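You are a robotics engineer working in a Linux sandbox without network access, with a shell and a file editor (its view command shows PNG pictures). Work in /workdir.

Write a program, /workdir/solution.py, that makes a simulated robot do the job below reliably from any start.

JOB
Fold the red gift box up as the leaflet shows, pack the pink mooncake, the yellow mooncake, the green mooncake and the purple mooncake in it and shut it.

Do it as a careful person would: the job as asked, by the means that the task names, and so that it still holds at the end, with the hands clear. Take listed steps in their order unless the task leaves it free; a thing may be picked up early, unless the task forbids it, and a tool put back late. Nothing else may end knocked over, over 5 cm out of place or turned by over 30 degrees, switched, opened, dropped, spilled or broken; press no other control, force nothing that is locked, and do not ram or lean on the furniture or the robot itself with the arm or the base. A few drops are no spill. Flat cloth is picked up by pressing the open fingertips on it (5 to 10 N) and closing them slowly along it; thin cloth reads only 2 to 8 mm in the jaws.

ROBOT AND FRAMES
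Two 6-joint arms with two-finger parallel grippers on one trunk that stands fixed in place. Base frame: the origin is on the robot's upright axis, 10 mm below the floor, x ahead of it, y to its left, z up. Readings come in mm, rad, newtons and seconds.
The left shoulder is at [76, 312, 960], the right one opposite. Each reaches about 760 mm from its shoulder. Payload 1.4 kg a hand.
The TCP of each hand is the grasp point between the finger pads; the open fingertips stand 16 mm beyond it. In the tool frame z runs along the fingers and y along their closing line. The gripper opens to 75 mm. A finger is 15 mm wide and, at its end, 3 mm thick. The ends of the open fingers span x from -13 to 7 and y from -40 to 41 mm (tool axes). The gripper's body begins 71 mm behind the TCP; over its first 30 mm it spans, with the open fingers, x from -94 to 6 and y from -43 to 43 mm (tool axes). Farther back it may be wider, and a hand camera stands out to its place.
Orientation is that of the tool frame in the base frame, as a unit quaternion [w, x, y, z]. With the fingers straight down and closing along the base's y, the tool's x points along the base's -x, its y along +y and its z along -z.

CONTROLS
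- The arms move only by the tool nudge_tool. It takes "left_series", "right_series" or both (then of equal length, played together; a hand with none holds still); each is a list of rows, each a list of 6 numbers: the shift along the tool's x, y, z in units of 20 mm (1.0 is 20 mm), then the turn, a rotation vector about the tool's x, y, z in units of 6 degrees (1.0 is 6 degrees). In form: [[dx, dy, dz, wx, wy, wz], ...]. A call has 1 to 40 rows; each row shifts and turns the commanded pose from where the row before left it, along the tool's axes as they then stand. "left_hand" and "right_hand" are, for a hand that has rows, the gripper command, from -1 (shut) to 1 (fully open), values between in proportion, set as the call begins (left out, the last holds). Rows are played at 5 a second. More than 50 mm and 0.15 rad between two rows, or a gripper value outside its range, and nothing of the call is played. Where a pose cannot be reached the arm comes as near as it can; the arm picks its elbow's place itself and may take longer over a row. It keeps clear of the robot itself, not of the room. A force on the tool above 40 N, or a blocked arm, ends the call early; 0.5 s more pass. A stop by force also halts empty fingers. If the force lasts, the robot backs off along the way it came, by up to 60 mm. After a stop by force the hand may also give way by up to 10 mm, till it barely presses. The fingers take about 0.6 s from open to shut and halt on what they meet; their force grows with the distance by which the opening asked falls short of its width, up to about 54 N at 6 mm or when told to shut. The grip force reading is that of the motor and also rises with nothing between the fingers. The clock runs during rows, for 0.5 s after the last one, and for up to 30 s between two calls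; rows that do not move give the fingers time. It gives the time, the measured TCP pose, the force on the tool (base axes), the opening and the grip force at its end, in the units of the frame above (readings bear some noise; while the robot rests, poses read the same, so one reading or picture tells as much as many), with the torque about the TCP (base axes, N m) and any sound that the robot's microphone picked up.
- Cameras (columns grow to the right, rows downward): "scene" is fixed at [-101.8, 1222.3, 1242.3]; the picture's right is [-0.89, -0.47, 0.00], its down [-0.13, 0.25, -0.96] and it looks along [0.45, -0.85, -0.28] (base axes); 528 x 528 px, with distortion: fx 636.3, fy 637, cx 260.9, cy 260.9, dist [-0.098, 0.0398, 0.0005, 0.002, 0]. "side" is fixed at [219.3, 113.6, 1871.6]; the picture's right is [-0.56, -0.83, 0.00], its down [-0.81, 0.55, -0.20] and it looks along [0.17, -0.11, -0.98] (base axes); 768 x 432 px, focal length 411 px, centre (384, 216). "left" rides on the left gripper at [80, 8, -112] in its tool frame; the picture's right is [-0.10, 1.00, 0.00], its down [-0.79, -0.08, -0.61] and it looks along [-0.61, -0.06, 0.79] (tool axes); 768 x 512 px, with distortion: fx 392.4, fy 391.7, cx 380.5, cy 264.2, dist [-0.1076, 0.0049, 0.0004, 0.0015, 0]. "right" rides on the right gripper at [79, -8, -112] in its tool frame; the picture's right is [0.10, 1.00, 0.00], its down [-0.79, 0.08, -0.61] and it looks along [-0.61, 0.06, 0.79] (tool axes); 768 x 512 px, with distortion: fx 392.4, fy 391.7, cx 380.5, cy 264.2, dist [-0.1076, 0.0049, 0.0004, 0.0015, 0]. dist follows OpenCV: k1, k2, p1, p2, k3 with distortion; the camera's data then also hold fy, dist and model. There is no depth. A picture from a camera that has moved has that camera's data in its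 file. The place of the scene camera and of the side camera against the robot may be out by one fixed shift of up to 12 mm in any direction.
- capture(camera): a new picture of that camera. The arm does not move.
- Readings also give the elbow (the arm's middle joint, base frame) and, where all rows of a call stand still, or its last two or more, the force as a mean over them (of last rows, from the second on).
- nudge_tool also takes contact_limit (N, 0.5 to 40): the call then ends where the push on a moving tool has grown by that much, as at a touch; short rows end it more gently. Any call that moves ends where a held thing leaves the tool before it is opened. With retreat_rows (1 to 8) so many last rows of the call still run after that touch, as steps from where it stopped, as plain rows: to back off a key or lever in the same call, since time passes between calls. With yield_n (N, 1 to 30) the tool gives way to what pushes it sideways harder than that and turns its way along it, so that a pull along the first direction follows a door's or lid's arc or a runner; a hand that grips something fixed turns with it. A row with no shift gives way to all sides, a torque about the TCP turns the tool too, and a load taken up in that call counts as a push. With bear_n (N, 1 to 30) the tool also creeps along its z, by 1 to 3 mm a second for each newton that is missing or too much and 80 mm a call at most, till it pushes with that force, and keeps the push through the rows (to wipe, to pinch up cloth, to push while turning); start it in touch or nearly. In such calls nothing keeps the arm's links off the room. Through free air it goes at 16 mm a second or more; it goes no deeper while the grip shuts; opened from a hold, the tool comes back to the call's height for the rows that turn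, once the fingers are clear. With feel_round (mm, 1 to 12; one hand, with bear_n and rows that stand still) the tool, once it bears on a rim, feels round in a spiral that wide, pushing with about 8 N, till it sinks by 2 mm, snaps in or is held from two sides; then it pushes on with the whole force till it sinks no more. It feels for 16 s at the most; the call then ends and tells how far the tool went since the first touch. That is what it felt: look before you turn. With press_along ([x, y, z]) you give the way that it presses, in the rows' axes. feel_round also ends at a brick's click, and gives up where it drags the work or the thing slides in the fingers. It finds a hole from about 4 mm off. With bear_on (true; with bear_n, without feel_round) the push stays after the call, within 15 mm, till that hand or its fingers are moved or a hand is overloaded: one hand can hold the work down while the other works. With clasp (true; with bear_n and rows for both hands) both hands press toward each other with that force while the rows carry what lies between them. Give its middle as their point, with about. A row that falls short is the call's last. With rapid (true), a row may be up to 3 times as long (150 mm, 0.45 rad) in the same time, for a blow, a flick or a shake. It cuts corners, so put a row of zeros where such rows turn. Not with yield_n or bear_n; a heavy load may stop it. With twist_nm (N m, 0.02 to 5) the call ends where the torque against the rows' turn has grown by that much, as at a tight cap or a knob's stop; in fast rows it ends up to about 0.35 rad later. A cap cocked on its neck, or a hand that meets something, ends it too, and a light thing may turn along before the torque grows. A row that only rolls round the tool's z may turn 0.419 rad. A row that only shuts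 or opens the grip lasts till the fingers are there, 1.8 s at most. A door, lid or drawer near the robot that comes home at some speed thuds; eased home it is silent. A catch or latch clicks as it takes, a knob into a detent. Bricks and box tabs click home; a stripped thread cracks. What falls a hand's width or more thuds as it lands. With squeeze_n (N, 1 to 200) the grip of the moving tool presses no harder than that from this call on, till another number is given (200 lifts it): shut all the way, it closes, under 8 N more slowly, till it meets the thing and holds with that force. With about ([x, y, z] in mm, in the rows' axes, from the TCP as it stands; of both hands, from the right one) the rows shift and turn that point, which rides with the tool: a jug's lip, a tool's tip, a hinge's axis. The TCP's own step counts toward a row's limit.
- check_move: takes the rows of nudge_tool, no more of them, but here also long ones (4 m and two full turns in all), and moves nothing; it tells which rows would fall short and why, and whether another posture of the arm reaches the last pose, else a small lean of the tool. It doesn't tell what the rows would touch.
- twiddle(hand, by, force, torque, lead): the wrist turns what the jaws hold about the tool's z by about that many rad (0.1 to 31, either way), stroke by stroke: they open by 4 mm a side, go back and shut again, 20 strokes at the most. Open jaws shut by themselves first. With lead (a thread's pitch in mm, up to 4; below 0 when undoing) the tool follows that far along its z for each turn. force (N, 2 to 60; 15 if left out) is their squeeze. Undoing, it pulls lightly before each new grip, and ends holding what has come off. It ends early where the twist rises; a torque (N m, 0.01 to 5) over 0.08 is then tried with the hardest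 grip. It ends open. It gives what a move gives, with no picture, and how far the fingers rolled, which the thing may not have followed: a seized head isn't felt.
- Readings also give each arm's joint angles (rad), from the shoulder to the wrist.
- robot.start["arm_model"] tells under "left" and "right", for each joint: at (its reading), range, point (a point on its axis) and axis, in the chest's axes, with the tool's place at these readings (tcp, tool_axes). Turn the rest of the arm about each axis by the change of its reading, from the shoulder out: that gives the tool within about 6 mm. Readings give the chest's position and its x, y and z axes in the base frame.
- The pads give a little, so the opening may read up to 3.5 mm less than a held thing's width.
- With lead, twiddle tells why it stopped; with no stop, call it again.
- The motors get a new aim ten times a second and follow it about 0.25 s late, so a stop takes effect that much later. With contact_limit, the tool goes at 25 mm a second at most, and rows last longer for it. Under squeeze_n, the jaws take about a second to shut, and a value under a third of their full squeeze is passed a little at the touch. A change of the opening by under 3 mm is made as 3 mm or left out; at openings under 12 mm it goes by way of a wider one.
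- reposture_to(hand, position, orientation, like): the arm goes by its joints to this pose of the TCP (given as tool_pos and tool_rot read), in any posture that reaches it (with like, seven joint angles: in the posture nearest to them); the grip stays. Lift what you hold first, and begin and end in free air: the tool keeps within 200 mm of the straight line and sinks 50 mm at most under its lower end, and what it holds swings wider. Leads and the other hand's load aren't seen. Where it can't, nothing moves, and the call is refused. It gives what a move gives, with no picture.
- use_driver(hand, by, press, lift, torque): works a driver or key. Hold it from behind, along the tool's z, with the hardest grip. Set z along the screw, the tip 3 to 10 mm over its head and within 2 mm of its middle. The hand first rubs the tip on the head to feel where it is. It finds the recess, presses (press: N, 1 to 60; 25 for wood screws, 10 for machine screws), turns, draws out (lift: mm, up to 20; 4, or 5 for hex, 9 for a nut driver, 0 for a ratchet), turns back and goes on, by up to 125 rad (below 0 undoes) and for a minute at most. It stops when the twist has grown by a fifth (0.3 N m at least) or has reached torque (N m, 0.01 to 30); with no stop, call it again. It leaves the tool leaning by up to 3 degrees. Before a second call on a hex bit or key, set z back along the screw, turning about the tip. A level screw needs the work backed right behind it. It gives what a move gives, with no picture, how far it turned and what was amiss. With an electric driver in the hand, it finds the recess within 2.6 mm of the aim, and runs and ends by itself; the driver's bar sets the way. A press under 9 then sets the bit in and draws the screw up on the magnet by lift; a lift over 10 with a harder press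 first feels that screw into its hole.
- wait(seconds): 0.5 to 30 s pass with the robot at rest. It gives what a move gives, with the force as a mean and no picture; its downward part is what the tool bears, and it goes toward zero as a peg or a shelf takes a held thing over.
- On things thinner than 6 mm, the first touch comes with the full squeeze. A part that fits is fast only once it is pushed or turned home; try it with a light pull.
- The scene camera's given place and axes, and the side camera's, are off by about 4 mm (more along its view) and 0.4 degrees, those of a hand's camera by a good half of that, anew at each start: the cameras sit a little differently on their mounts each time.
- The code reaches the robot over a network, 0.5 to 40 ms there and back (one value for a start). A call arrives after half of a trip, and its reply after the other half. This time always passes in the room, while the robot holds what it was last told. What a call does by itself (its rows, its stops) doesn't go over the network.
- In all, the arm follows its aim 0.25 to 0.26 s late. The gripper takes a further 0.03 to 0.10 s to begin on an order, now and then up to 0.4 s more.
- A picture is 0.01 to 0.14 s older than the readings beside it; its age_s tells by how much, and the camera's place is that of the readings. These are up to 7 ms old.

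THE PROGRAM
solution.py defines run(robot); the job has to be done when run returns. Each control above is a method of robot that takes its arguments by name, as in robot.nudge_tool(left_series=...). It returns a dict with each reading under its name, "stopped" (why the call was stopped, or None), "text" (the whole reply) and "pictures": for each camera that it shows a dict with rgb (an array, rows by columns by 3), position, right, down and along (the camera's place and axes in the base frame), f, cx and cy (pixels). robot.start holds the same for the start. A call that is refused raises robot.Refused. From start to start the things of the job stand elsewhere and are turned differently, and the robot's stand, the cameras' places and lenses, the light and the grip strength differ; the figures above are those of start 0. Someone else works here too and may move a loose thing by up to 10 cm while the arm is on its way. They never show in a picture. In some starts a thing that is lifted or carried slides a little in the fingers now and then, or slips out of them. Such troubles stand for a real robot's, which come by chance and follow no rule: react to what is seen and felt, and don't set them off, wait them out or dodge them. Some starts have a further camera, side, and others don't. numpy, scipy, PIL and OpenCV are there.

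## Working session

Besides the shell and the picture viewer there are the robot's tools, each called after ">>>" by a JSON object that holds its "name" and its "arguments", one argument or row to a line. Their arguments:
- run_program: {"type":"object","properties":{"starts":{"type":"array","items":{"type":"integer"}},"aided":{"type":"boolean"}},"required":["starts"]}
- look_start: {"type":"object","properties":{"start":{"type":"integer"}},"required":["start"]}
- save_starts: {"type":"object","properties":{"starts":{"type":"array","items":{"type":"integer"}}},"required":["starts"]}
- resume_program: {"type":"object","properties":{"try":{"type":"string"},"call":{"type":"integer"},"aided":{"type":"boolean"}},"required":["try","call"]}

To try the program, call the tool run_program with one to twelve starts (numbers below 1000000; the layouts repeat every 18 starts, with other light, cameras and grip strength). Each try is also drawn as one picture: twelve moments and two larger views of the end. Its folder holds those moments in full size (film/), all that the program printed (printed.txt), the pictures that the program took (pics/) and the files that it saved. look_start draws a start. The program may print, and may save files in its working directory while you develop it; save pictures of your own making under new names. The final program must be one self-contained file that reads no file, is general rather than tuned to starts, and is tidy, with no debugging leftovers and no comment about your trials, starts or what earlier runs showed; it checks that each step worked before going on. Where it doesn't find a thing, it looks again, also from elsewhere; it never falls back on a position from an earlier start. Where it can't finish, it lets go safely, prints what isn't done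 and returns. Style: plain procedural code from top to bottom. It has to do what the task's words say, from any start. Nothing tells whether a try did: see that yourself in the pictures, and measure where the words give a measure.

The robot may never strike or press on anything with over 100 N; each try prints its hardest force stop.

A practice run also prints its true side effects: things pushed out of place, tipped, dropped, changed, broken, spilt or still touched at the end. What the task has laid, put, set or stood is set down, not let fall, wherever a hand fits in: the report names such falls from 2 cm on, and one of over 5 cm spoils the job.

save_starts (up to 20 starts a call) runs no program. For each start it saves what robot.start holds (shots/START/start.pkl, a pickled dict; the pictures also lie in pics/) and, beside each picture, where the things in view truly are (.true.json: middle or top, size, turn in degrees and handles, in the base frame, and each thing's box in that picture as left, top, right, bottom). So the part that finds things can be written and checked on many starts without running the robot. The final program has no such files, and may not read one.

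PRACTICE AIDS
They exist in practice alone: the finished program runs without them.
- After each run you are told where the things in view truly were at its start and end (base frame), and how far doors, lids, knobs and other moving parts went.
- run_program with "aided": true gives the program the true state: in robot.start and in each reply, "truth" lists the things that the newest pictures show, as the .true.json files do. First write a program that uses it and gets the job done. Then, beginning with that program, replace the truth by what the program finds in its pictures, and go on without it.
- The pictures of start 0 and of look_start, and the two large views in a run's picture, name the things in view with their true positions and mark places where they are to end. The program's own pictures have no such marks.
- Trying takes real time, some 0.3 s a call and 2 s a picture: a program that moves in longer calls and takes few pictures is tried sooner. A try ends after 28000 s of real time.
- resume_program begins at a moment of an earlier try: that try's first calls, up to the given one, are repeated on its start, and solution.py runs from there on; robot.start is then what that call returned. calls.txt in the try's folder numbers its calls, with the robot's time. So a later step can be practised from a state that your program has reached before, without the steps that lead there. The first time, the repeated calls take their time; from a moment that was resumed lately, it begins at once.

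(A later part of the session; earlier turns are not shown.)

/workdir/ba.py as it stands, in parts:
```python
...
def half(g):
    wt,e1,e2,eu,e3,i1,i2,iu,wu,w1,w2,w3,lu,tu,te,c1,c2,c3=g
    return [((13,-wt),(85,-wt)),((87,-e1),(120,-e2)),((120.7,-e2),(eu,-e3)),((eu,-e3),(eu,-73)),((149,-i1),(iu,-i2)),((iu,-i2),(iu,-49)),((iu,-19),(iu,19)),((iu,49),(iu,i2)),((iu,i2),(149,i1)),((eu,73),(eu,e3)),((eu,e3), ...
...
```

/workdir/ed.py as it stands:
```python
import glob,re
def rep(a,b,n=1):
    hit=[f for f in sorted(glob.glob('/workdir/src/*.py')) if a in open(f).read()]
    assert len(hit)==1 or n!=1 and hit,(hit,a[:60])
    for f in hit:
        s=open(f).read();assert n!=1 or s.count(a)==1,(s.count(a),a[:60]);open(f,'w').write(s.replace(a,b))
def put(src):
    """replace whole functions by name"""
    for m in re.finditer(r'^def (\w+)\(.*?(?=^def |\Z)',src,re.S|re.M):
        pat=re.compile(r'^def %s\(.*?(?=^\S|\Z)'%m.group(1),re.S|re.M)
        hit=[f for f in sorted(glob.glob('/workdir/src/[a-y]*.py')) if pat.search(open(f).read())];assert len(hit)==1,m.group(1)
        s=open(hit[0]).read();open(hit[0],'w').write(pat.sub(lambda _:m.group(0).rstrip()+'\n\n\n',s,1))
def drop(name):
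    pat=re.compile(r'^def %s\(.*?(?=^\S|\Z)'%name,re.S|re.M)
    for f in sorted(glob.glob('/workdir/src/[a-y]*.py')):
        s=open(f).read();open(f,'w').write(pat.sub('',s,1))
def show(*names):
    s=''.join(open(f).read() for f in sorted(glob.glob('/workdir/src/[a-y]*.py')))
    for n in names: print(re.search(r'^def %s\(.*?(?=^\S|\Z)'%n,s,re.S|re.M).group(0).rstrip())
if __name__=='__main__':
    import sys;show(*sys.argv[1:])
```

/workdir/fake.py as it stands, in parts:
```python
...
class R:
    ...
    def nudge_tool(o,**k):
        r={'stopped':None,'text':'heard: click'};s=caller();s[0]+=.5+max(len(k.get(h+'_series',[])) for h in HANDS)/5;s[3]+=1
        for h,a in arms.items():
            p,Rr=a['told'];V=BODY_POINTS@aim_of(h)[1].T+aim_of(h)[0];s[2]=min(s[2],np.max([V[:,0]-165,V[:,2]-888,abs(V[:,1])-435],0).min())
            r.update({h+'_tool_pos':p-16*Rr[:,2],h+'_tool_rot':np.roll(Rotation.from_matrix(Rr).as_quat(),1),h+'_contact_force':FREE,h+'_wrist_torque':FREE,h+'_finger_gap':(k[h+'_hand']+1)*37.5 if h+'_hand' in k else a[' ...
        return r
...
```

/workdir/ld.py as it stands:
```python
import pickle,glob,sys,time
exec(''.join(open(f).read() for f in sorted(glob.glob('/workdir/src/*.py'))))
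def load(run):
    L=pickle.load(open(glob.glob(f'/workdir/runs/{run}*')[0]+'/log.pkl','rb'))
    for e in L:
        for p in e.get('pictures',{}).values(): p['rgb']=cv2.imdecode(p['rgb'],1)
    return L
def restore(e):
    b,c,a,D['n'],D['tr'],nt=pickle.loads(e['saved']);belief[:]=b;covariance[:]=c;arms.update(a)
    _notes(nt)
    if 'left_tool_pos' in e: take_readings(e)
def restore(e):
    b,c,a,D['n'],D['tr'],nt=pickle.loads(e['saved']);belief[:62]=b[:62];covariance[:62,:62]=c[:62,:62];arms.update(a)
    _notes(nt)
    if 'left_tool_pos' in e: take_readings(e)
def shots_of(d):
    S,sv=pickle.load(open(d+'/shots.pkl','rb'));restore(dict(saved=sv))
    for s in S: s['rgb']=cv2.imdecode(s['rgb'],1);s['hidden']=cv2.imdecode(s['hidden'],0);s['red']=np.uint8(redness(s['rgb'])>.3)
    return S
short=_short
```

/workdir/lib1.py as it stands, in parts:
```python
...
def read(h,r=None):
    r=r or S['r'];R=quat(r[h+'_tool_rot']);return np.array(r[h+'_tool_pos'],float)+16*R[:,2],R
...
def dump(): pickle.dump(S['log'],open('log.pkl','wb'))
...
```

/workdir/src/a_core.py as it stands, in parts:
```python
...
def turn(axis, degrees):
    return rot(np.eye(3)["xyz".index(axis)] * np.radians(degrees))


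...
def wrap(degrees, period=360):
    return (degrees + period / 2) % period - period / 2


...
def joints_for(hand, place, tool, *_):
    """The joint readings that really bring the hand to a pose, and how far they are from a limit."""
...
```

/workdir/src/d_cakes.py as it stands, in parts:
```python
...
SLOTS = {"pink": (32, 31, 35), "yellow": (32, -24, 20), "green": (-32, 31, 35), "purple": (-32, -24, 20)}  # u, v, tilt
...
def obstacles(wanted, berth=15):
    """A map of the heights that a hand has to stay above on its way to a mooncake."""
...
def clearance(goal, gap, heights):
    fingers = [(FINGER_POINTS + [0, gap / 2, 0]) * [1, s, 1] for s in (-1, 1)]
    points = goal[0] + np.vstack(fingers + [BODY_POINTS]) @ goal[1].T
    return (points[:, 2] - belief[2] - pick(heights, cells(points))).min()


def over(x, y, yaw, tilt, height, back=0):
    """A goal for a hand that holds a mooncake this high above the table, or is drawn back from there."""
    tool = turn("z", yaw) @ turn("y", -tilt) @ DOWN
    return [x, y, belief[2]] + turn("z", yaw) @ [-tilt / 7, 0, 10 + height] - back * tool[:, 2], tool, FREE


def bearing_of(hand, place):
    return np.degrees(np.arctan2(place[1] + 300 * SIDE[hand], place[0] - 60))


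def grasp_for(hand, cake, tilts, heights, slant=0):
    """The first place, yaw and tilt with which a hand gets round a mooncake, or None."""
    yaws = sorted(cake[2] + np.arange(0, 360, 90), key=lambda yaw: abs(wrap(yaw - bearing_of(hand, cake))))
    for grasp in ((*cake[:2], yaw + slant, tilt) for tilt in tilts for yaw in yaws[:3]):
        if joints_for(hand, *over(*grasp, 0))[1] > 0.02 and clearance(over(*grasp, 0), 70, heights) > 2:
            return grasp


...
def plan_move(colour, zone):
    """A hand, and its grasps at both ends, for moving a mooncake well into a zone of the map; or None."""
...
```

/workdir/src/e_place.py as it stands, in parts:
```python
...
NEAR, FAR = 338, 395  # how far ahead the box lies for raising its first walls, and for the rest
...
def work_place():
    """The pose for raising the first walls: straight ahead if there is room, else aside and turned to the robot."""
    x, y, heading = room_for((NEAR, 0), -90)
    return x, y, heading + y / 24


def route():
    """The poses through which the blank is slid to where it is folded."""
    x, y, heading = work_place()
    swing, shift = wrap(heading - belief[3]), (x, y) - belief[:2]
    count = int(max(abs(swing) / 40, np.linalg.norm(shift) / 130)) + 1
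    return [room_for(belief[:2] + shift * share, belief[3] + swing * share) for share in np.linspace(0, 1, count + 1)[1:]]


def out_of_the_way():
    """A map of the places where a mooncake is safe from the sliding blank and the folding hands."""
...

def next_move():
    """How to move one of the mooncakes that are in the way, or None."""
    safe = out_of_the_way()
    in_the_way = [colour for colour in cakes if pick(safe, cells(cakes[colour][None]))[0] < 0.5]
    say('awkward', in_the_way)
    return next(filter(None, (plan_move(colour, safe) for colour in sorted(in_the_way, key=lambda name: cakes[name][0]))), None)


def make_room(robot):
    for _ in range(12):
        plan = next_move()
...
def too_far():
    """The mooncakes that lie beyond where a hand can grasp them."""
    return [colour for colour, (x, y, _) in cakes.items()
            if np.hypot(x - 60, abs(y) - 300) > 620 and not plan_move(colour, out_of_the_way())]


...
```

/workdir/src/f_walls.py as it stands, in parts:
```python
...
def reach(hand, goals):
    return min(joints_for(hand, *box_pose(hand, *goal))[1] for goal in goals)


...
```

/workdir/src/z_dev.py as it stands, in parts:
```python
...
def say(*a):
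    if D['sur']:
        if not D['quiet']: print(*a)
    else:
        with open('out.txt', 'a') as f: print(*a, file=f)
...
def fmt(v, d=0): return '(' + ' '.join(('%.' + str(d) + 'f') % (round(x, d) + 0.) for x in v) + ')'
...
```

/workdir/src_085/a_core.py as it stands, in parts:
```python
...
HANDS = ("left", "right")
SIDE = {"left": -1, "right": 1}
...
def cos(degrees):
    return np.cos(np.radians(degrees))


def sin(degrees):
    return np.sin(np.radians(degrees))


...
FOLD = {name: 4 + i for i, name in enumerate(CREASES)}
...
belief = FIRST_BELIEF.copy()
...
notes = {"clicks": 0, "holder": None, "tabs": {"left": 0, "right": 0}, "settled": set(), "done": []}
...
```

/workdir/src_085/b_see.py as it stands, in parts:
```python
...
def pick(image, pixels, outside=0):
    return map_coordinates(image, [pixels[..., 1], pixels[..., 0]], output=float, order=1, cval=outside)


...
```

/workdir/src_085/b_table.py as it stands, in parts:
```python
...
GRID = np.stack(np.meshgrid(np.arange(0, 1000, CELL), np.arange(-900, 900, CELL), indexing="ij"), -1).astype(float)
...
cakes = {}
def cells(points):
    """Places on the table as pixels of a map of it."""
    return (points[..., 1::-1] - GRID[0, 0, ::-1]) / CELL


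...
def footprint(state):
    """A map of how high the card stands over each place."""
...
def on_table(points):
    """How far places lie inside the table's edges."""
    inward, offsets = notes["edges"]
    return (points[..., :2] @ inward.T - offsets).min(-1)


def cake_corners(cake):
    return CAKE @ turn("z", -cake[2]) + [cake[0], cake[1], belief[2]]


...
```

```bash
cd /workdir && cat > mkw.py <<'E'
import pickle,glob
W={}
for d in sorted(glob.glob('runs/0[7-9]*')+glob.glob('runs/1*')):
    if int(d[5:8])<77: continue
    try: t=open(d+'/out.txt').read().split('\n')
    except: continue
    n=[int(l.split()[0]) for l in t if 'STEP laying' in l]
    if not n: continue
    L=pickle.load(open(d+'/log.pkl','rb'));e=[e for e in L if e['n']==n[0]]
    if e: W[int(d.split('start')[1])]=e[-1]['saved']
pickle.dump(W,open('worlds2.pkl','wb'));print(sorted(W),sorted({k%18 for k in W}))
E
python3 mkw.py
cat > mc.py <<'E'
from ld import *
import ld
W=pickle.load(open('worlds2.pkl','rb'));aw=[]
ld.say=lambda *a:aw.append(a[-1])
seed=int(sys.argv[1]);rng=np.random.default_rng(seed)
for k in sorted(W):
  if len(sys.argv)>2 and str(k) not in sys.argv[2:]: continue
  rng=np.random.default_rng([seed,k])
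  restore(dict(saved=W[k]));notes['scrapes']=0;t0=time.time()
  fp=cv2.dilate(footprint(belief),np.ones((15,15)));lf=cv2.dilate(notes['leaflet'],np.ones((11,11)))
  big=rng.integers(4)
  for i,c in enumerate(cakes) if seed else ():
    for _ in range(50):
        a=rng.uniform(0,360);r=rng.uniform(0,100 if i==big else 25);p=cakes[c]+[r*cos(a),r*sin(a),rng.uniform(-20,20)]
        if on_table(p)>30 and pick(fp+lf,cells(p[None]))[0]==0 and all(np.linalg.norm((p-q)[:2])>68 for n,q in cakes.items() if n!=c) and np.hypot(p[0]-60,abs(p[1])-300)<745 and p[0]>230: cakes[c]=p;break
  c0={c:fmt(v) for c,v in cakes.items()};o=[]
  def room():
    for i in range(12):
        p=next_move()
        if not p: break
        h,c,g,q=p;o.append('%s:%s%d'%(c[:2],h[0],g[3]));cakes[c]=np.array(q[:3])
  room();first=list(aw[-1])
  for i in range(14):
    pose=route()[0]
    if np.abs((pose[:2] - belief[:2]) / [12, 20]).max() < 1 and abs(wrap(pose[2] - belief[3])) < 5:
        tf=too_far()
        if not tf: break
        c=tf[0];s=np.sign(cakes[c][1]);m=np.array([60,300*s]);d=cakes[c][:2]-m;n=np.linalg.norm(d);cakes[c][:2]=m+turn('z',-s*np.degrees(75/n))[:2,:2]@d*(n-20)/n;o.append('sw')
    else: belief[[0,1,3]]=pose;o.append('D')
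    room()
  last=list(aw[-1]);pl=np.maximum(work_place(), [FAR, -np.inf, -np.inf]);belief[[0,1,3]]=pl
  for n,a in {'front wall':90,'back wall':90,'lid':-15}.items(): belief[FOLD[n]]=a
  for h in HANDS:
    for n,a in (("outer wall", 90), ("wall top", 80), ("inner wall", 99), ("front ear", 90), ("back ear", 90)): belief[FOLD[h+' '+n]]=a
  bad=[];c1={c:fmt(v) for c,v in cakes.items()}
  for colour in SLOTS:
    for i in range(4):
        hand = "left" if cakes[colour][1] > belief[1] else "right"
        if grasp_for(hand, cakes[colour], SLOTS[colour][2] + np.array([0, 4, -4]), obstacles(colour)): break
        p=plan_move(colour, (abs(GRID - belief[:2] - [20, -310 * SIDE[hand]]) < [110, 130]).all(-1))
        if not p or i==3: bad.append(colour);break
        cakes[colour]=np.array(p[3][:3]);o.append('p'+colour[:2])
    del cakes[colour]
  if first or last or bad: print(seed,k,k%18,*o,'FIRST',[(c,c0[c]) for c in first],'LAST',[(c,c1[c]) for c in last],'BAD',[(c,c1[c]) for c in bad],'%.0fs'%(time.time()-t0),flush=True)
E
(time (python3 mc.py 0 & python3 mc.py 1; wait)) 2>&1 | cut -c1-250
```

```text
[18, 19, 20, 21, 22, 23, 24, 25, 26, 27, 28, 29, 31, 32, 35, 37, 38, 41, 42, 45, 47, 48, 51, 52, 53, 54, 55, 57, 58, 61, 62, 64, 65, 67, 71, 73, 91, 109] [0, 1, 2, 3, 4, 5, 6, 7, 8, 9, 10, 11, 12, 13, 14, 15, 16, 17]
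0 37 1 pu:l15 pi:r15 D sw ye:l48 FIRST [('yellow', '(747 -33 77)')] LAST [] BAD [] 2s
1 37 1 pu:l15 pi:r15 D sw ye:l48 FIRST [('yellow', '(745 -39 87)')] LAST [] BAD [] 2s
0 109 1 pu:l15 pi:r15 D sw ye:l48 FIRST [('yellow', '(750 -30 -11)')] LAST [] BAD [] 2s
1 109 1 pu:l15 pi:r25 D sw ye:l48 FIRST [('yellow', '(753 -32 -9)')] LAST [] BAD [] 2s

real	1m4.644s
user	2m0.211s
sys	0m5.739s
```

```bash
cd /workdir && export OMP_NUM_THREADS=1 OPENBLAS_NUM_THREADS=1; (time ( (for s in 2 4 6 8 10 12 14 16; do python3 mc.py $s; done) & (for s in 3 5 7 9 11 13 15 17; do python3 mc.py $s; done); wait)) 2>&1 | grep -v "D sw ye:l48 FIRST \[('yellow', '([-0-9 ]*)')\] LAST \[\] BAD \[\]" | cut -c1-230
```

```text
2 18 0 pu:l15 pi:r15 D D sw ye:r48 FIRST [('yellow', '(751 -162 36)')] LAST [] BAD [] 3s
4 37 1 pu:l15 pi:r15 D sw ye:r48 FIRST [('yellow', '(732 8 81)')] LAST [] BAD [] 2s
6 53 17 gr:r25 D D D ppi FIRST [('purple', '(619 113 65)')] LAST [('purple', '(619 113 65)')] BAD [] 2s
6 62 8 pi:r35 D sw sw gr:l48 FIRST [('green', '(764 143 77)')] LAST [] BAD [] 2s
7 71 17 D D D sw gr:r25 pu:r48 ppi FIRST [('green', '(638 24 116)'), ('purple', '(591 76 67)')] LAST [] BAD [] 3s
8 31 13 pu:l15 D D sw gr:r48 FIRST [('green', '(725 46 6)')] LAST [] BAD [] 2s
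11 31 13 pu:l15 D D sw gr:r42 FIRST [('green', '(702 0 -2)')] LAST [] BAD [] 2s
12 37 1 pu:l15 pi:r15 D sw ye:l42 FIRST [('yellow', '(734 -20 76)')] LAST [] BAD [] 2s
13 109 1 pu:l15 pi:r15 D sw ye:l42 FIRST [('yellow', '(738 -11 -29)')] LAST [] BAD [] 2s
14 35 17 gr:r25 D D D ppi ppu FIRST [('purple', '(640 85 38)')] LAST [('purple', '(640 85 38)')] BAD [] 2s
15 109 1 pu:l15 pi:r15 D sw ye:l42 FIRST [('yellow', '(735 -22 -15)')] LAST [] BAD [] 2s
17 37 1 pu:l15 pi:r25 D sw ye:l42 FIRST [('yellow', '(737 -17 62)')] LAST [] BAD [] 2s
16 53 17 gr:r25 D D D ppi FIRST [('purple', '(628 97 66)')] LAST [('purple', '(628 97 66)')] BAD [] 2s

real	8m29.756s
user	15m57.575s
sys	0m50.945s
```

```bash
cd /workdir && cat > t1.py <<'E'
from ld import *
W=pickle.load(open('worlds2.pkl','rb'));restore(dict(saved=W[53]))
print(cakes,belief[:4],notes['edges'],route())
c='purple';cakes[c]=np.array([619,113,65.])
h=obstacles(c,0)
for hand in HANDS:
 cake=cakes[c]
 yaws = sorted(cake[2] + np.arange(0, 360, 90), key=lambda yaw: abs(wrap(yaw - bearing_of(hand, cake))))
 for yaw in yaws[:3]:
    print(hand,wrap(yaw),[(t,float(round(joints_for(hand,*over(*cake[:2],yaw,t,0))[1],2)),round(clearance(over(*cake[:2],yaw,t,0),70,h))) for t in (15,25,35,42,48,-10,-20)])
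im=np.uint8(np.clip(h*4,0,190));im=cv2.cvtColor(im,8);im[out_of_the_way(),1]+=60;im[on_table(GRID)<0,0]=200
cv2.fillConvexPoly(im, cv2.convexHull(np.int32(cells(cake_corners(cake)).round())), (255,0,255))
cv2.imwrite('v/m.png',cv2.resize(im[::-1,::-1],None,fx=2,fy=2,interpolation=0))
E
python3 t1.py
```

```text
{'pink': array([ 232.8, -466.2,  101.5]), 'yellow': array([ 462. , -612.7,   24.7]), 'green': array([556.2, -26.3, 100.6]), 'purple': array([582.1,  70.7,  54.5])} [ 443.8 -249.3  735.6   14.7] (array([[ 1. , -0.2],
       [ 0.2,  1. ],
       [-0.2, -1. ]]), array([ 247.1, -626.9, -368.1])) [array([ 410. , -170. ,  -20.3]), array([375. , -85. , -55.2]), array([340. ,  -5. , -90.2])]
left -25.0 [(15, -0.26, 8), (25, 0.2, 7), (35, 0.65, 7), (42, 0.94, 6), (48, 1.15, 6), (-10, -1.39, 9), (-20, -1.81, 8)]
left 65.0 [(15, -0.49, 8), (25, -0.47, 7), (35, -0.48, 7), (42, -0.51, 6), (48, -0.56, -10), (-10, -0.67, 9), (-20, -0.78, 8)]
left -115.0 [(15, -0.55, 8), (25, -0.63, 7), (35, -0.75, 7), (42, -0.85, 6), (48, -0.95, 6), (-10, -0.48, 9), (-20, -0.5, 8)]
right 65.0 [(15, -1.43, 8), (25, -1.03, 7), (35, -0.64, 7), (42, -0.38, 6), (48, -0.18, -10), (-10, -2.45, 9), (-20, -2.83, 8)]
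right -25.0 [(15, -1.54, 8), (25, -1.33, 7), (35, -1.14, 7), (42, -1.02, 6), (48, -0.93, 6), (-10, -2.12, 9), (-20, -2.37, 8)]
right 155.0 [(15, -1.79, 8), (25, -2.04, 7), (35, -2.3, 7), (42, -2.5, 6), (48, -2.66, 6), (-10, -1.27, 9), (-20, -1.12, 8)]
```

View /workdir/v/m.png

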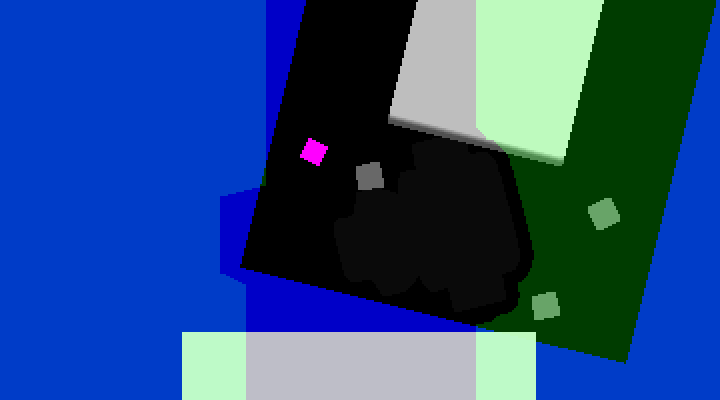

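```bash
cd /workdir && python3 - <<'E'
from ed import *
put('''def next_move():
    """How to move a mooncake out of the way, or else to where the other hand can take it on; or None."""
    safe = out_of_the_way()
    shared = (np.hypot(GRID[..., 0] - 60, abs(GRID[..., 1]) + 300) < 640) & (cv2.dilate(footprint(belief), np.ones((9, 9))) == 0)
    say('awkward', [colour for colour in cakes if pick(safe, cells(cakes[colour][None]))[0] < 0.5])
    for zone, colour in product((safe, safe | shared), sorted(cakes, key=lambda name: cakes[name][0])):
        plan = pick(zone, cells(cakes[colour][None]))[0] < 0.5 and plan_move(colour, zone)
        if plan:
            return plan
''')
E
export OMP_NUM_THREADS=1; python3 mc.py 6 53; python3 mc.py 14 35; python3 mc.py 16 53; python3 mc.py 7 71; python3 mc.py 0 37 58
```

```text
0 37 1 pu:l15 pi:r15 D sw ye:l48 FIRST [('yellow', '(747 -33 77)')] LAST [] BAD [] 2s
```

```bash
cd /workdir && cp -r src src_090 && for m in black autopep8 yapf pyflakes pycodestyle; do python3 -c "import $m" 2>/dev/null && echo has $m; done; python3 --version; cat ed.py; awk 'length>120 {n[FILENAME]++} END{for(f in n) print f,n[f]}' src/[a-y]*.py; python3 - <<'E'
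import ast,glob
for f in sorted(glob.glob('src/[a-y]*.py')):
    print(f,[n.name for n in ast.parse(open(f).read()).body if isinstance(n,ast.FunctionDef) and not ast.get_docstring(n)])
E
```

```text
Python 3.13.15
import glob,re
def rep(a,b,n=1):
    hit=[f for f in sorted(glob.glob('/workdir/src/*.py')) if a in open(f).read()]
    assert len(hit)==1 or n!=1 and hit,(hit,a[:60])
    for f in hit:
        s=open(f).read();assert n!=1 or s.count(a)==1,(s.count(a),a[:60]);open(f,'w').write(s.replace(a,b))
def put(src):
    """replace whole functions by name"""
    for m in re.finditer(r'^def (\w+)\(.*?(?=^def |\Z)',src,re.S|re.M):
        pat=re.compile(r'^def %s\(.*?(?=^\S|\Z)'%m.group(1),re.S|re.M)
        hit=[f for f in sorted(glob.glob('/workdir/src/[a-y]*.py')) if pat.search(open(f).read())];assert len(hit)==1,m.group(1)
        s=open(hit[0]).read();open(hit[0],'w').write(pat.sub(lambda _:m.group(0).rstrip()+'\n\n\n',s,1))
def drop(name):
    pat=re.compile(r'^def %s\(.*?(?=^\S|\Z)'%name,re.S|re.M)
    for f in sorted(glob.glob('/workdir/src/[a-y]*.py')):
        s=open(f).read();open(f,'w').write(pat.sub('',s,1))
def show(*names):
    s=''.join(open(f).read() for f in sorted(glob.glob('/workdir/src/[a-y]*.py')))
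    for n in names: print(re.search(r'^def %s\(.*?(?=^\S|\Z)'%n,s,re.S|re.M).group(0).rstrip())
if __name__=='__main__':
    import sys;show(*sys.argv[1:])
src/i_lid.py 3
src/d_cakes.py 5
src/f_walls.py 7
src/a_core.py 3
src/y_run.py 1
src/b_see.py 3
src/g_sides.py 5
src/b_table.py 9
src/h_pack.py 3
src/c_look.py 4
src/e_place.py 7
src/a_core.py ['rot', 'unrot', 'turn', 'cos', 'sin', 'wrap', 'angle', 'take_readings', 'where', 'aim_of', 'blend', 'steps_between']
src/b_see.py ['corners', 'pick', 'redness', 'photograph', 'rim_pixels', 'accept']
src/b_table.py ['lifted', 'cake_corners']
src/c_look.py ['park', 'fixed_cameras', 'find_things']
src/d_cakes.py ['edge_points', 'clearance', 'bearing_of', 'has_cake', 'move_cake']
src/e_place.py ['make_room', 'lay_ready']
src/f_walls.py ['reach', 'hold', 'let_go', 'has_card', 'set_back', 'has_strayed', 'bear_down', 'raise_back', 'raise_front', 'stand_back_wall']
src/g_sides.py ['ear_goal', 'ear', 'both_ears', 'right_back_wall', 'outer_wall', 'lean_lid_back', 'fold_ears_of', 'fold_ears', 'raise_sides', 'lock_sides']
src/h_pack.py ['pack']
src/i_lid.py ['twist_flap', 'lid_wing', 'tuck_flap', 'press_lid', 'fold_lid_flaps', 'shut']
src/y_run.py ['succeeds', 'run']
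```

```bash
cd /workdir && cat > src/a_core.py <<'E'
"""Fold the red gift box as its leaflet shows, pack the four mooncakes and shut it.

A hinged model of the blank is fitted to the red outline in the pictures. While the blank lies flat,
that also tells the errors of the arms and cameras; later it tells whether each fold has held.

Lengths are in mm, forces in N, and angles in degrees unless they belong to joints. The box frame has
its origin on the table under the middle of the box's floor, with u to its right and v toward its lid.
"""
from itertools import product

import cv2
import numpy as np
from scipy.ndimage import map_coordinates
from scipy.optimize import least_squares
from scipy.spatial.transform import Rotation

HANDS = ("left", "right")
SIDE = {"left": -1, "right": 1}
OTHER = {"left": "right", "right": "left"}

arms = {hand: {} for hand in HANDS}  # each arm's newest readings and commands
cakes = {}                           # x, y and turn of each mooncake that is not yet packed
notes = {}                           # what else has been found out or done


class Unfinished(Exception):
    """A step that cannot be completed."""


def until(done, count, trouble):
    """Number the attempts at a step till it is done, and give up when they have run out."""
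    for attempt in range(count):
        if done():
            return
        yield attempt
    if not done():
        raise Unfinished(trouble)


# ---------------------------------------------------------------- geometry

DOWN = np.diag([-1.0, 1.0, -1.0])  # the axes of a tool that points straight down
UP = np.array([0.0, 0.0, 1.0])
FREE = np.zeros(3)                 # no push


def rot(vector):
    """The matrix of a rotation vector."""
    return cv2.Rodrigues(np.asarray(vector, float))[0]


def unrot(matrix):
    """The rotation vector of a matrix."""
    return Rotation.from_matrix(matrix).as_rotvec()


def turn(axis, degrees):
    """The matrix of a turn about "x", "y" or "z"."""
    return rot(np.eye(3)["xyz".index(axis)] * np.radians(degrees))


def cos(degrees):
    return np.cos(np.radians(degrees))


def sin(degrees):
    return np.sin(np.radians(degrees))


def wrap(degrees, period=360):
    """The equivalent angle nearest to zero."""
    return (degrees + period / 2) % period - period / 2


def between(a, marks, values):
    """Interpolate between tuples."""
    return np.array([np.interp(a, marks, column) for column in zip(*values)])


def corners(xs, ys, zs):
    """The corners of a block."""
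    return np.array(list(product(xs, ys, zs)), float)


# ---------------------------------------------------------------- the blank

CARD = 2.5  # its thickness


def cut_blank():
    """Each panel's parent, a point on its crease, the way it extends from there, and its outline."""
    def both(*half):
        return list(half) + [(-u, v) for u, v in half[::-1]]

    panels = {
        "floor": (None, None, None, both((88.5, -64), (88.5, 64))),
        "front wall": ("floor", (0, -64), (0, -1), both((4, -113), (12.5, -122.7), (86, -122.7), (86, -64))),
        "back wall": ("floor", (0, 64), (0, 1), both((86, 64), (86, 122.7))),
        "lid": ("back wall", (0, 122.7), (0, 1), both((78, 122.7), (78, 246.3))),
        "tuck flap": ("lid", (0, 246.3), (0, 1), both((73, 246.3), (73, 280), (70, 290), (62, 297.5), (52, 300.3))),
    }
    ear = [(85.2, 68.2), (141.5, 68.2), (145.7, 72.5), (145.7, 104.6), (120.7, 118.4), (85.2, 120.7)]
    wing = [(77.5, 125), (87, 127.3), (97, 134), (107, 144.6), (117, 159.7), (126.6, 178.4), (126.6, 224.3),
            (77.5, 241.5)]
    for side, s in SIDE.items():
        for name, parent, outline in (
                ("outer wall", "floor", [(88.5, -66.3), (146.5, -66.3), (146.5, 66.3), (88.5, 66.3)]),
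                ("wall top", side + " outer wall", [(146.5, -61.8), (153, -61.8), (153, 61.8), (146.5, 61.8)]),
                ("inner wall", side + " wall top", [(153, -61.6), (210.3, -58.7), (210.3, 58.7), (153, 61.6)]),
                ("front ear", "front wall", [(u, -v) for u, v in ear]),
                ("back ear", "back wall", ear),
                ("lid wing", "lid", wing)):
            panels[f"{side} {name}"] = (parent, (s * outline[0][0], 0), (s, 0), [(s * u, v) for u, v in outline])
    return panels


PANELS = cut_blank()
CREASES = list(PANELS)[1:]

# ---------------------------------------------------------------- what the pictures tell
# One vector, a state, holds the box's place (x, y, table height, heading), its creases' angles, each arm's
# errors (joint zeros, then its mount's shift and tilt, then its camera's tilt, in mrad and mm), each fixed
# camera's errors, and the leeway granted to each hand's newest picture.

BOX = np.arange(4)
PLACE = [0, 1, 3]
FOLD = {name: 4 + i for i, name in enumerate(CREASES)}
ERRORS = {"left": np.arange(20, 35), "right": np.arange(35, 50), "scene": np.arange(50, 56), "side": np.arange(56, 62)}
LEEWAY = {"left": np.arange(62, 68), "right": np.arange(68, 74)}
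ARM_USUAL = [0, 0, 0, 0, 0, 0, 7, 0, 0, 0, -18, 0, 0, 0, 0]
ARM_DOUBT = [30, 30, 30, 60, 50, 60, 8, 5, 5, 10, 15, 5, 4, 4, 4]
CAMERA_DOUBT = [8, 8, 8, 7, 7, 7]
FIRST_BELIEF = np.r_[450, 0, 740, np.zeros(17), ARM_USUAL * 2, np.zeros(24)]
FIRST_DOUBT = np.r_[30, 30, 20, 5, [0.01] * 16, ARM_DOUBT * 2, CAMERA_DOUBT * 2, [1, 1, 1, 4, 4, 4] * 2]
belief = FIRST_BELIEF.copy()
covariance = np.diag(FIRST_DOUBT ** 2)


def doubt(indices, amount):
    """Allow for these figures having changed by about this much."""
    covariance[indices, indices] += np.square(amount)


def angle(crease):
    return belief[FOLD[crease]]


def settle(angles):
    """Note creases that are known to stay at these angles."""
    belief[:] = folded(angles)
    notes["settled"].update(angles)


def folded(angles):
    """The believed state, but with these creases at these angles."""
    state = belief.copy()
    state[[FOLD[name] for name in angles]] = list(angles.values())
    return state


def panel_frames(state):
    """For each panel, the rotation and shift that take its flat outline into the base frame."""
    frames = {"floor": (turn("z", state[3]), state[:3] + CARD / 2 * UP)}
    for name in CREASES:
        parent, crease, way, _ = PANELS[name]
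        rotation, shift = frames[parent]
        fold = rot(np.array([way[1], -way[0], 0]) * np.radians(state[FOLD[name]]))
        crease = np.array([*crease, 0])
        frames[name] = (rotation @ fold, shift + rotation @ (crease - fold @ crease))
    return frames


# ---------------------------------------------------------------- the arms
# A pose is the place of the point between the fingers' ends, and the tool's axes. A goal adds the push to give there.

TIP = 16      # from the TCP to the fingers' ends
SINKING = 80  # mm a second at most
JOINT_LOW = np.array([-2.583, -1.535, 0.035, -1.535, 0.035, -2.059])
JOINT_HIGH = np.array([3.019, 2.059, 3.054, 1.535, 3.106, 2.059])
STIFFNESS = np.array([80, 80, 80, 10, 10, 10]) * 1000.0  # N mm per rad
FRICTION = np.array([6, 19, 14, 15, 15, 17]) / 1000      # rad that a joint trails its aim
SAG = np.array([0, -2, -2, 0, 0, 0]) / 1000              # rad
PLAY = np.array([4, 3, 0, 3.5, 4.5, 4]) / 1000           # rad that a link trails its motor
FLEX = np.array([0, 1.8, 0.5, 21, 16, 0]) / 1000         # rad per N m of the arm's own weight
WEIGHTS = [0, 11.8, 9.8, 4.4, 3.9, 7.8]                  # of the links


def forward(hand, joints):
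    """The nominal pose at these joint angles, and the torque of the arm's weight on each joint."""
    s = -SIDE[hand]
    points = np.array([[60, 0, 919], [80, 0, 960], [80, 0, 1224], [325, 0, 1284], [364.5, 0, 1210], [325, 0, 1175],
                       [281, 0, 1027.7]]) + [0, 300 * s, 0]
    axes = np.array([[0, 0, -s], [0, 1, 0], [0, 1, 0], [0, 1, 0], [s, 0, 0], [0, 0, s]], float)
    tool = DOWN
    for i, change in enumerate(joints - np.array([0, 0, 1, 1, 1, 0]) * np.pi / 2):
        step = rot(axes[i] * change)
        points[i + 1:] = points[i] + (points[i + 1:] - points[i]) @ step.T
        axes[i + 1:] = axes[i + 1:] @ step.T
        tool = step @ tool
    centres = np.array([points[0], points[1:3].mean(0), points[2:4].mean(0), points[3], points[4],
                        points[6] + tool @ [-30, 0, -120]])
    borne = np.triu(np.ones((6, 6))) * WEIGHTS
    moment = (borne @ centres - borne.sum(1)[:, None] * points[:6]) / 1000
    return points[6], tool, moment[:, 0] * axes[:, 1] - moment[:, 1] * axes[:, 0]


def from_limits(joints):
    """How far joint angles lie within their ranges."""
    return min((joints - JOINT_LOW).min(), (JOINT_HIGH - joints).min())


def inverse(hand, place, tool):
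    """The nominal joint angles for a pose, and how much farther the arm could stretch, in units of 100 mm."""
    s = -SIDE[hand]
    wrist = place + tool @ [-44, 0, -182.3] - [60, 300 * s, 960]
    bearing = np.arctan2(wrist[1], wrist[0])
    local = rot([0, 0, -bearing]) @ tool @ DOWN
    pitch = np.arctan2(local[0, 2], local[2, 2])
    roll = -np.arcsin(np.clip(local[1, 2], -1, 1))
    spin = np.arctan2(local[1, 0], local[1, 1])
    out, up = np.hypot(wrist[0], wrist[1]) - 20 + 74 * np.sin(pitch), wrist[2] + 74 * np.cos(pitch)
    span, upper, fore = np.hypot(out, up), 264, np.hypot(245, 60)
    bend = np.arccos(np.clip((span ** 2 - upper ** 2 - fore ** 2) / (2 * upper * fore), -1, 1))
    shoulder = np.arctan2(out, up) - np.arctan2(fore * np.sin(bend), upper + fore * np.cos(bend))
    elbow = bend + np.arctan2(60, 245)
    joints = np.array([-s * bearing, shoulder, elbow, np.pi + pitch - shoulder - elbow, np.pi / 2 + s * roll, s * spin])
    return joints, (512 - span) / 100


def true_pose(hand, joints, drift, state):
    """Where the hand really is when its joints read so, having last moved the way of drift."""
    error = state[ERRORS[hand]]
    place, tool, _ = forward(hand, joints + error[:6] / 1000 + FLEX * forward(hand, joints)[2] - PLAY * drift)
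    mount, tilt = np.array([60, -300 * SIDE[hand], 920]), rot(error[9:12] / 1000)
    return mount + error[6:9] + tilt @ (place - mount), tilt @ tool


def joints_for(hand, pose):
    """The joint readings that really bring the hand to a pose, and their margin (below 0: out of reach)."""
    error = belief[ERRORS[hand]]
    mount, tilt = np.array([60, -300 * SIDE[hand], 920]), rot(error[9:12] / 1000)
    nominal, stretch = inverse(hand, mount + tilt.T @ (pose[0] - mount - error[6:9]), tilt.T @ pose[1])
    joints = nominal - error[:6] / 1000
    joints -= FLEX * forward(hand, joints)[2]
    return joints, min(from_limits(joints), stretch if stretch < from_limits(nominal) else np.inf)


def margin(hand, *poses):
    """How well all these poses lie within an arm's reach."""
    return min(joints_for(hand, pose)[1] for pose in poses)


def take_readings(reply):
    """Note what a reply tells of the arms, and count the clicks that were heard."""
    sounds = [line for line in reply.get("text", "").splitlines() if line.startswith("heard")]
    notes["clicks"] += sum(line.count("click") for line in sounds)
    for hand, arm in arms.items():
        tool = Rotation.from_quat(np.roll(reply[hand + "_tool_rot"], -1)).as_matrix()
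        arm["read"] = (np.array(reply[hand + "_tool_pos"]) + TIP * tool[:, 2], tool)
        arm["joints"] = inverse(hand, *arm["read"])[0]
        arm["force"] = np.array(reply[hand + "_contact_force"])
        arm["torque"] = np.array(reply[hand + "_wrist_torque"])
        arm["gap"] = reply[hand + "_finger_gap"]


def where(hand):
    """The pose that a hand really has."""
    return true_pose(hand, arms[hand]["joints"], arms[hand]["drift"], belief)


def aim_of(hand):
    """The pose that a hand was last sent to."""
    return true_pose(hand, arms[hand]["aim"], 0, belief)


def start_afresh(robot, hands=HANDS):
    """Tell hands to be where they have got to, so that their commands are known again after a stop."""
    for hand in hands:
        arm = arms[hand]
        place, tool = arm["read"]
        arm.update(told=arm["read"], aim=arm["joints"], drift=np.zeros(6), push=FREE, unsure=False)
        try:
            robot.reposture_to(hand=hand, position=(place - TIP * tool[:, 2]).tolist(),
                               orientation=np.roll(Rotation.from_matrix(tool).as_quat(), 1).tolist(),
                               like=np.insert(arm["joints"], 2, 0).tolist())
        except robot.Refused:
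            say('REFUSED')
            arm["unsure"] = True


def command_for(hand, goal, lead):
    """The pose to tell a soft arm so that it gets to a goal.

    lead is 1 to make up for the joints' friction, 0 to let it hold them where they are.
    """
    arm, push = arms[hand], goal[2]
    joints = np.clip(joints_for(hand, goal)[0], JOINT_LOW, JOINT_HIGH)
    arm["drift"] = np.clip(arm["drift"] + 8 * lead * (joints - arm["aim"]) / FRICTION, -1, 1)
    arm["aim"], arm["push"] = joints, push
    told = joints + SAG + (lead * FRICTION + PLAY) * arm["drift"]
    if push.any():
        here = forward(hand, joints)[0]
        told += [(forward(hand, joints + step)[0] - here) @ push for step in np.eye(6) * 1e-4] / STIFFNESS * 1e4
    return forward(hand, np.clip(told, JOINT_LOW + 0.01, JOINT_HIGH - 0.01))[:2]


def eased(hand, place, tool, push):
    """A goal with the hand turned as little as it takes to be within the arm's reach."""
    for _ in range(12):
        if margin(hand, (place, tool)) > 0.02:
            break
        choices = [turn(axis, way) @ tool for axis in "xyz" for way in (-2, 2)]
        tool = max(choices, key=lambda axes: margin(hand, (place, axes)))
    return place, tool, push


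def blend(first, second, share):
    """The pose at this share of the way between two others."""
    return first[0] + (second[0] - first[0]) * share, first[1] @ rot(unrot(first[1].T @ second[1]) * share)


def steps_between(first, second, length, swing):
    """How many steps of at most this length and swing (rad) lead from one pose to another."""
    return int(max(np.linalg.norm(second[0] - first[0]) / length,
                   np.linalg.norm(unrot(first[1].T @ second[1])) / swing)) + 1


def subdivide(ways, speed):
    """Fill in the hands' lists of goals, so that there is one for each fifth of a second."""
    fine = {hand: [(*aim_of(hand), arms[hand]["push"])] for hand in ways}
    for goals in zip(*ways.values()):
        legs = {hand: (fine[hand][-1], eased(hand, *goal)) for hand, goal in zip(ways, goals)}
        count = max(max(steps_between(old, new, speed / 5, 0.12), int(np.linalg.norm(new[2] - old[2]) / 10) + 1,
                        int((old[0][2] - new[0][2]) / (SINKING / 5)) + 1) for old, new in legs.values())
        for hand, (old, new) in legs.items():
            fine[hand] += [(*blend(old, new, share), old[2] + (new[2] - old[2]) * share)
                           for share in np.linspace(0, 1, count + 1)[1:]]
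    return {hand: goals[1:] for hand, goals in fine.items()}


def rows_for(ways, lead):
    """The rows of nudge_tool that take the hands through closely spaced goals."""
    rows = {hand: [] for hand in ways}
    for goals in zip(*ways.values()):
        legs = {hand: (arms[hand]["told"], command_for(hand, goal, lead)) for hand, goal in zip(ways, goals)}
        parts = max(steps_between(*leg, 46, 0.145) for leg in legs.values())
        for hand, part in product(legs, range(parts)):
            (old, old_tool), (new, new_tool) = arms[hand]["told"], blend(*legs[hand], (part + 1) / parts)
            shift = old_tool.T @ (new - TIP * new_tool[:, 2] - old + TIP * old_tool[:, 2])
            rows[hand].append(np.r_[shift / 20, np.degrees(unrot(old_tool.T @ new_tool)) / 6].tolist())
            arms[hand]["told"] = (new, new_tool)
    return rows


def move(robot, ways, speed=150, rest=0.0, gap=None, lead=1, **options):
    """Move hands, in step, through their lists of goals; rest is the time that they stay at the last."""
    ways = subdivide(ways, speed)
    for hand, goals in ways.items():
        if margin(hand, *goals) < -0.25:
            raise Unfinished(f"the {hand} hand cannot reach far enough")
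        if gap is not None:
            options[hand + "_hand"] = gap / 37.5 - 1
    series = {hand + "_series": rows + [[0.0] * 6] * round(rest * 5) for hand, rows in rows_for(ways, lead).items()}
    for first in range(0, max(map(len, series.values())), 40):
        reply = robot.nudge_tool(**{name: rows[first:first + 40] for name, rows in series.items()}, **options)
        take_readings(reply)
        if reply["stopped"] or "out of reach" in reply["text"]:
            start_afresh(robot)
            notes["scrapes"] += "robot's body" in reply["text"]
            if "left the tool" in (reply["stopped"] or ""):
                return
            raise Unfinished(reply["stopped"] or "a hand could not get to where it was sent")


def grip(robot, hand, gap, squeeze=200, seconds=0.8):
    """Open or shut a hand that stands still."""
    order = {hand + "_series": [[0.0] * 6] * round(seconds * 5), hand + "_hand": gap / 37.5 - 1}
    reply = robot.nudge_tool(**order, squeeze_n=squeeze)
    take_readings(reply)
    if reply["stopped"]:
        start_afresh(robot)


def sole(tool):
    """How far the lowest corner of the shut fingers' end lies below its middle."""
    return np.array([0, 0, 5.5 * abs(tool[2, 0]) + 3 * abs(tool[2, 1])])


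def box_pose(hand, place, attitude=(0, 0, 0), push=FREE, jaw=0, box=belief):
    """A goal in the box frame, mirrored for the left hand so that u counts toward the hand's own side.

    The attitude holds three angles: from pointing down with the jaws closing along u, the hand spins (its
    camera outward), leans (its fingers inward) and rakes (its fingers toward the lid). The middle
    between the fingers lies jaw mm along the closing line from the place, toward the outer finger.
    """
    (spin, lean, rake), s, heading = attitude, SIDE[hand], turn("z", box[3])
    tool = heading @ turn("z", 90) @ turn("x", s * lean) @ turn("y", -rake) @ turn("z", s * spin) @ DOWN
    mirrored = heading * [s, 1, 1]
    return box[:3] + mirrored @ place + s * jaw * tool[:, 1] + sole(tool), tool, mirrored @ push


def in_box(hand):
    """Where the fingers' end is, in the mirrored box frame."""
    place, tool = where(hand)
    return turn("z", -belief[3]) @ (place - sole(tool) - belief[:3]) * [SIDE[hand], 1, 1]


def go(robot, hand, *goals, **options):
    """Move a hand through goals given as for box_pose."""
    move(robot, {hand: [box_pose(hand, *goal) for goal in goals]}, **options)


def shifted(hand, pose, shift=(0, 0, 0), push=FREE):
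    """A goal that lies this far from a pose, in the mirrored box frame."""
    mirrored = turn("z", belief[3]) * [SIDE[hand], 1, 1]
    return pose[0] + mirrored @ shift, pose[1], mirrored @ push


def hinged(pose, v, degrees, push=FREE):
    """A goal that is a pose swung, top toward the box's front, about the line on the table at this v."""
    heading = turn("z", belief[3])
    centre, swing = belief[:3] + heading @ [0, v, 0], heading @ turn("x", degrees) @ heading.T
    return centre + swing @ (pose[0] - centre), swing @ pose[1], heading @ push


E
python3 - <<'E'
import sys;sys.argv=['']
exec(open('/workdir/src/a_core.py').read())
belief[3]=-90
for h in HANDS:
    p=box_pose(h,(100,0,0),(0,0,0),FREE,30)[0];print(h,turn('z',90)@(p-belief[:3])*[SIDE[h],1,1])
    p=box_pose(h,(100,0,0),(0,67,0),FREE,37.5)[0];print(h,turn('z',90)@(p-belief[:3])*[SIDE[h],1,1])
E
```

```text
left [7.0000000e+01 4.2862638e-15 0.0000000e+00]
left [8.53475827e+01 5.22603220e-15 3.72804466e+01]
right [ 7.0000000e+01 -4.2862638e-15  0.0000000e+00]
right [ 8.53475827e+01 -5.22603220e-15  3.72804466e+01]
```

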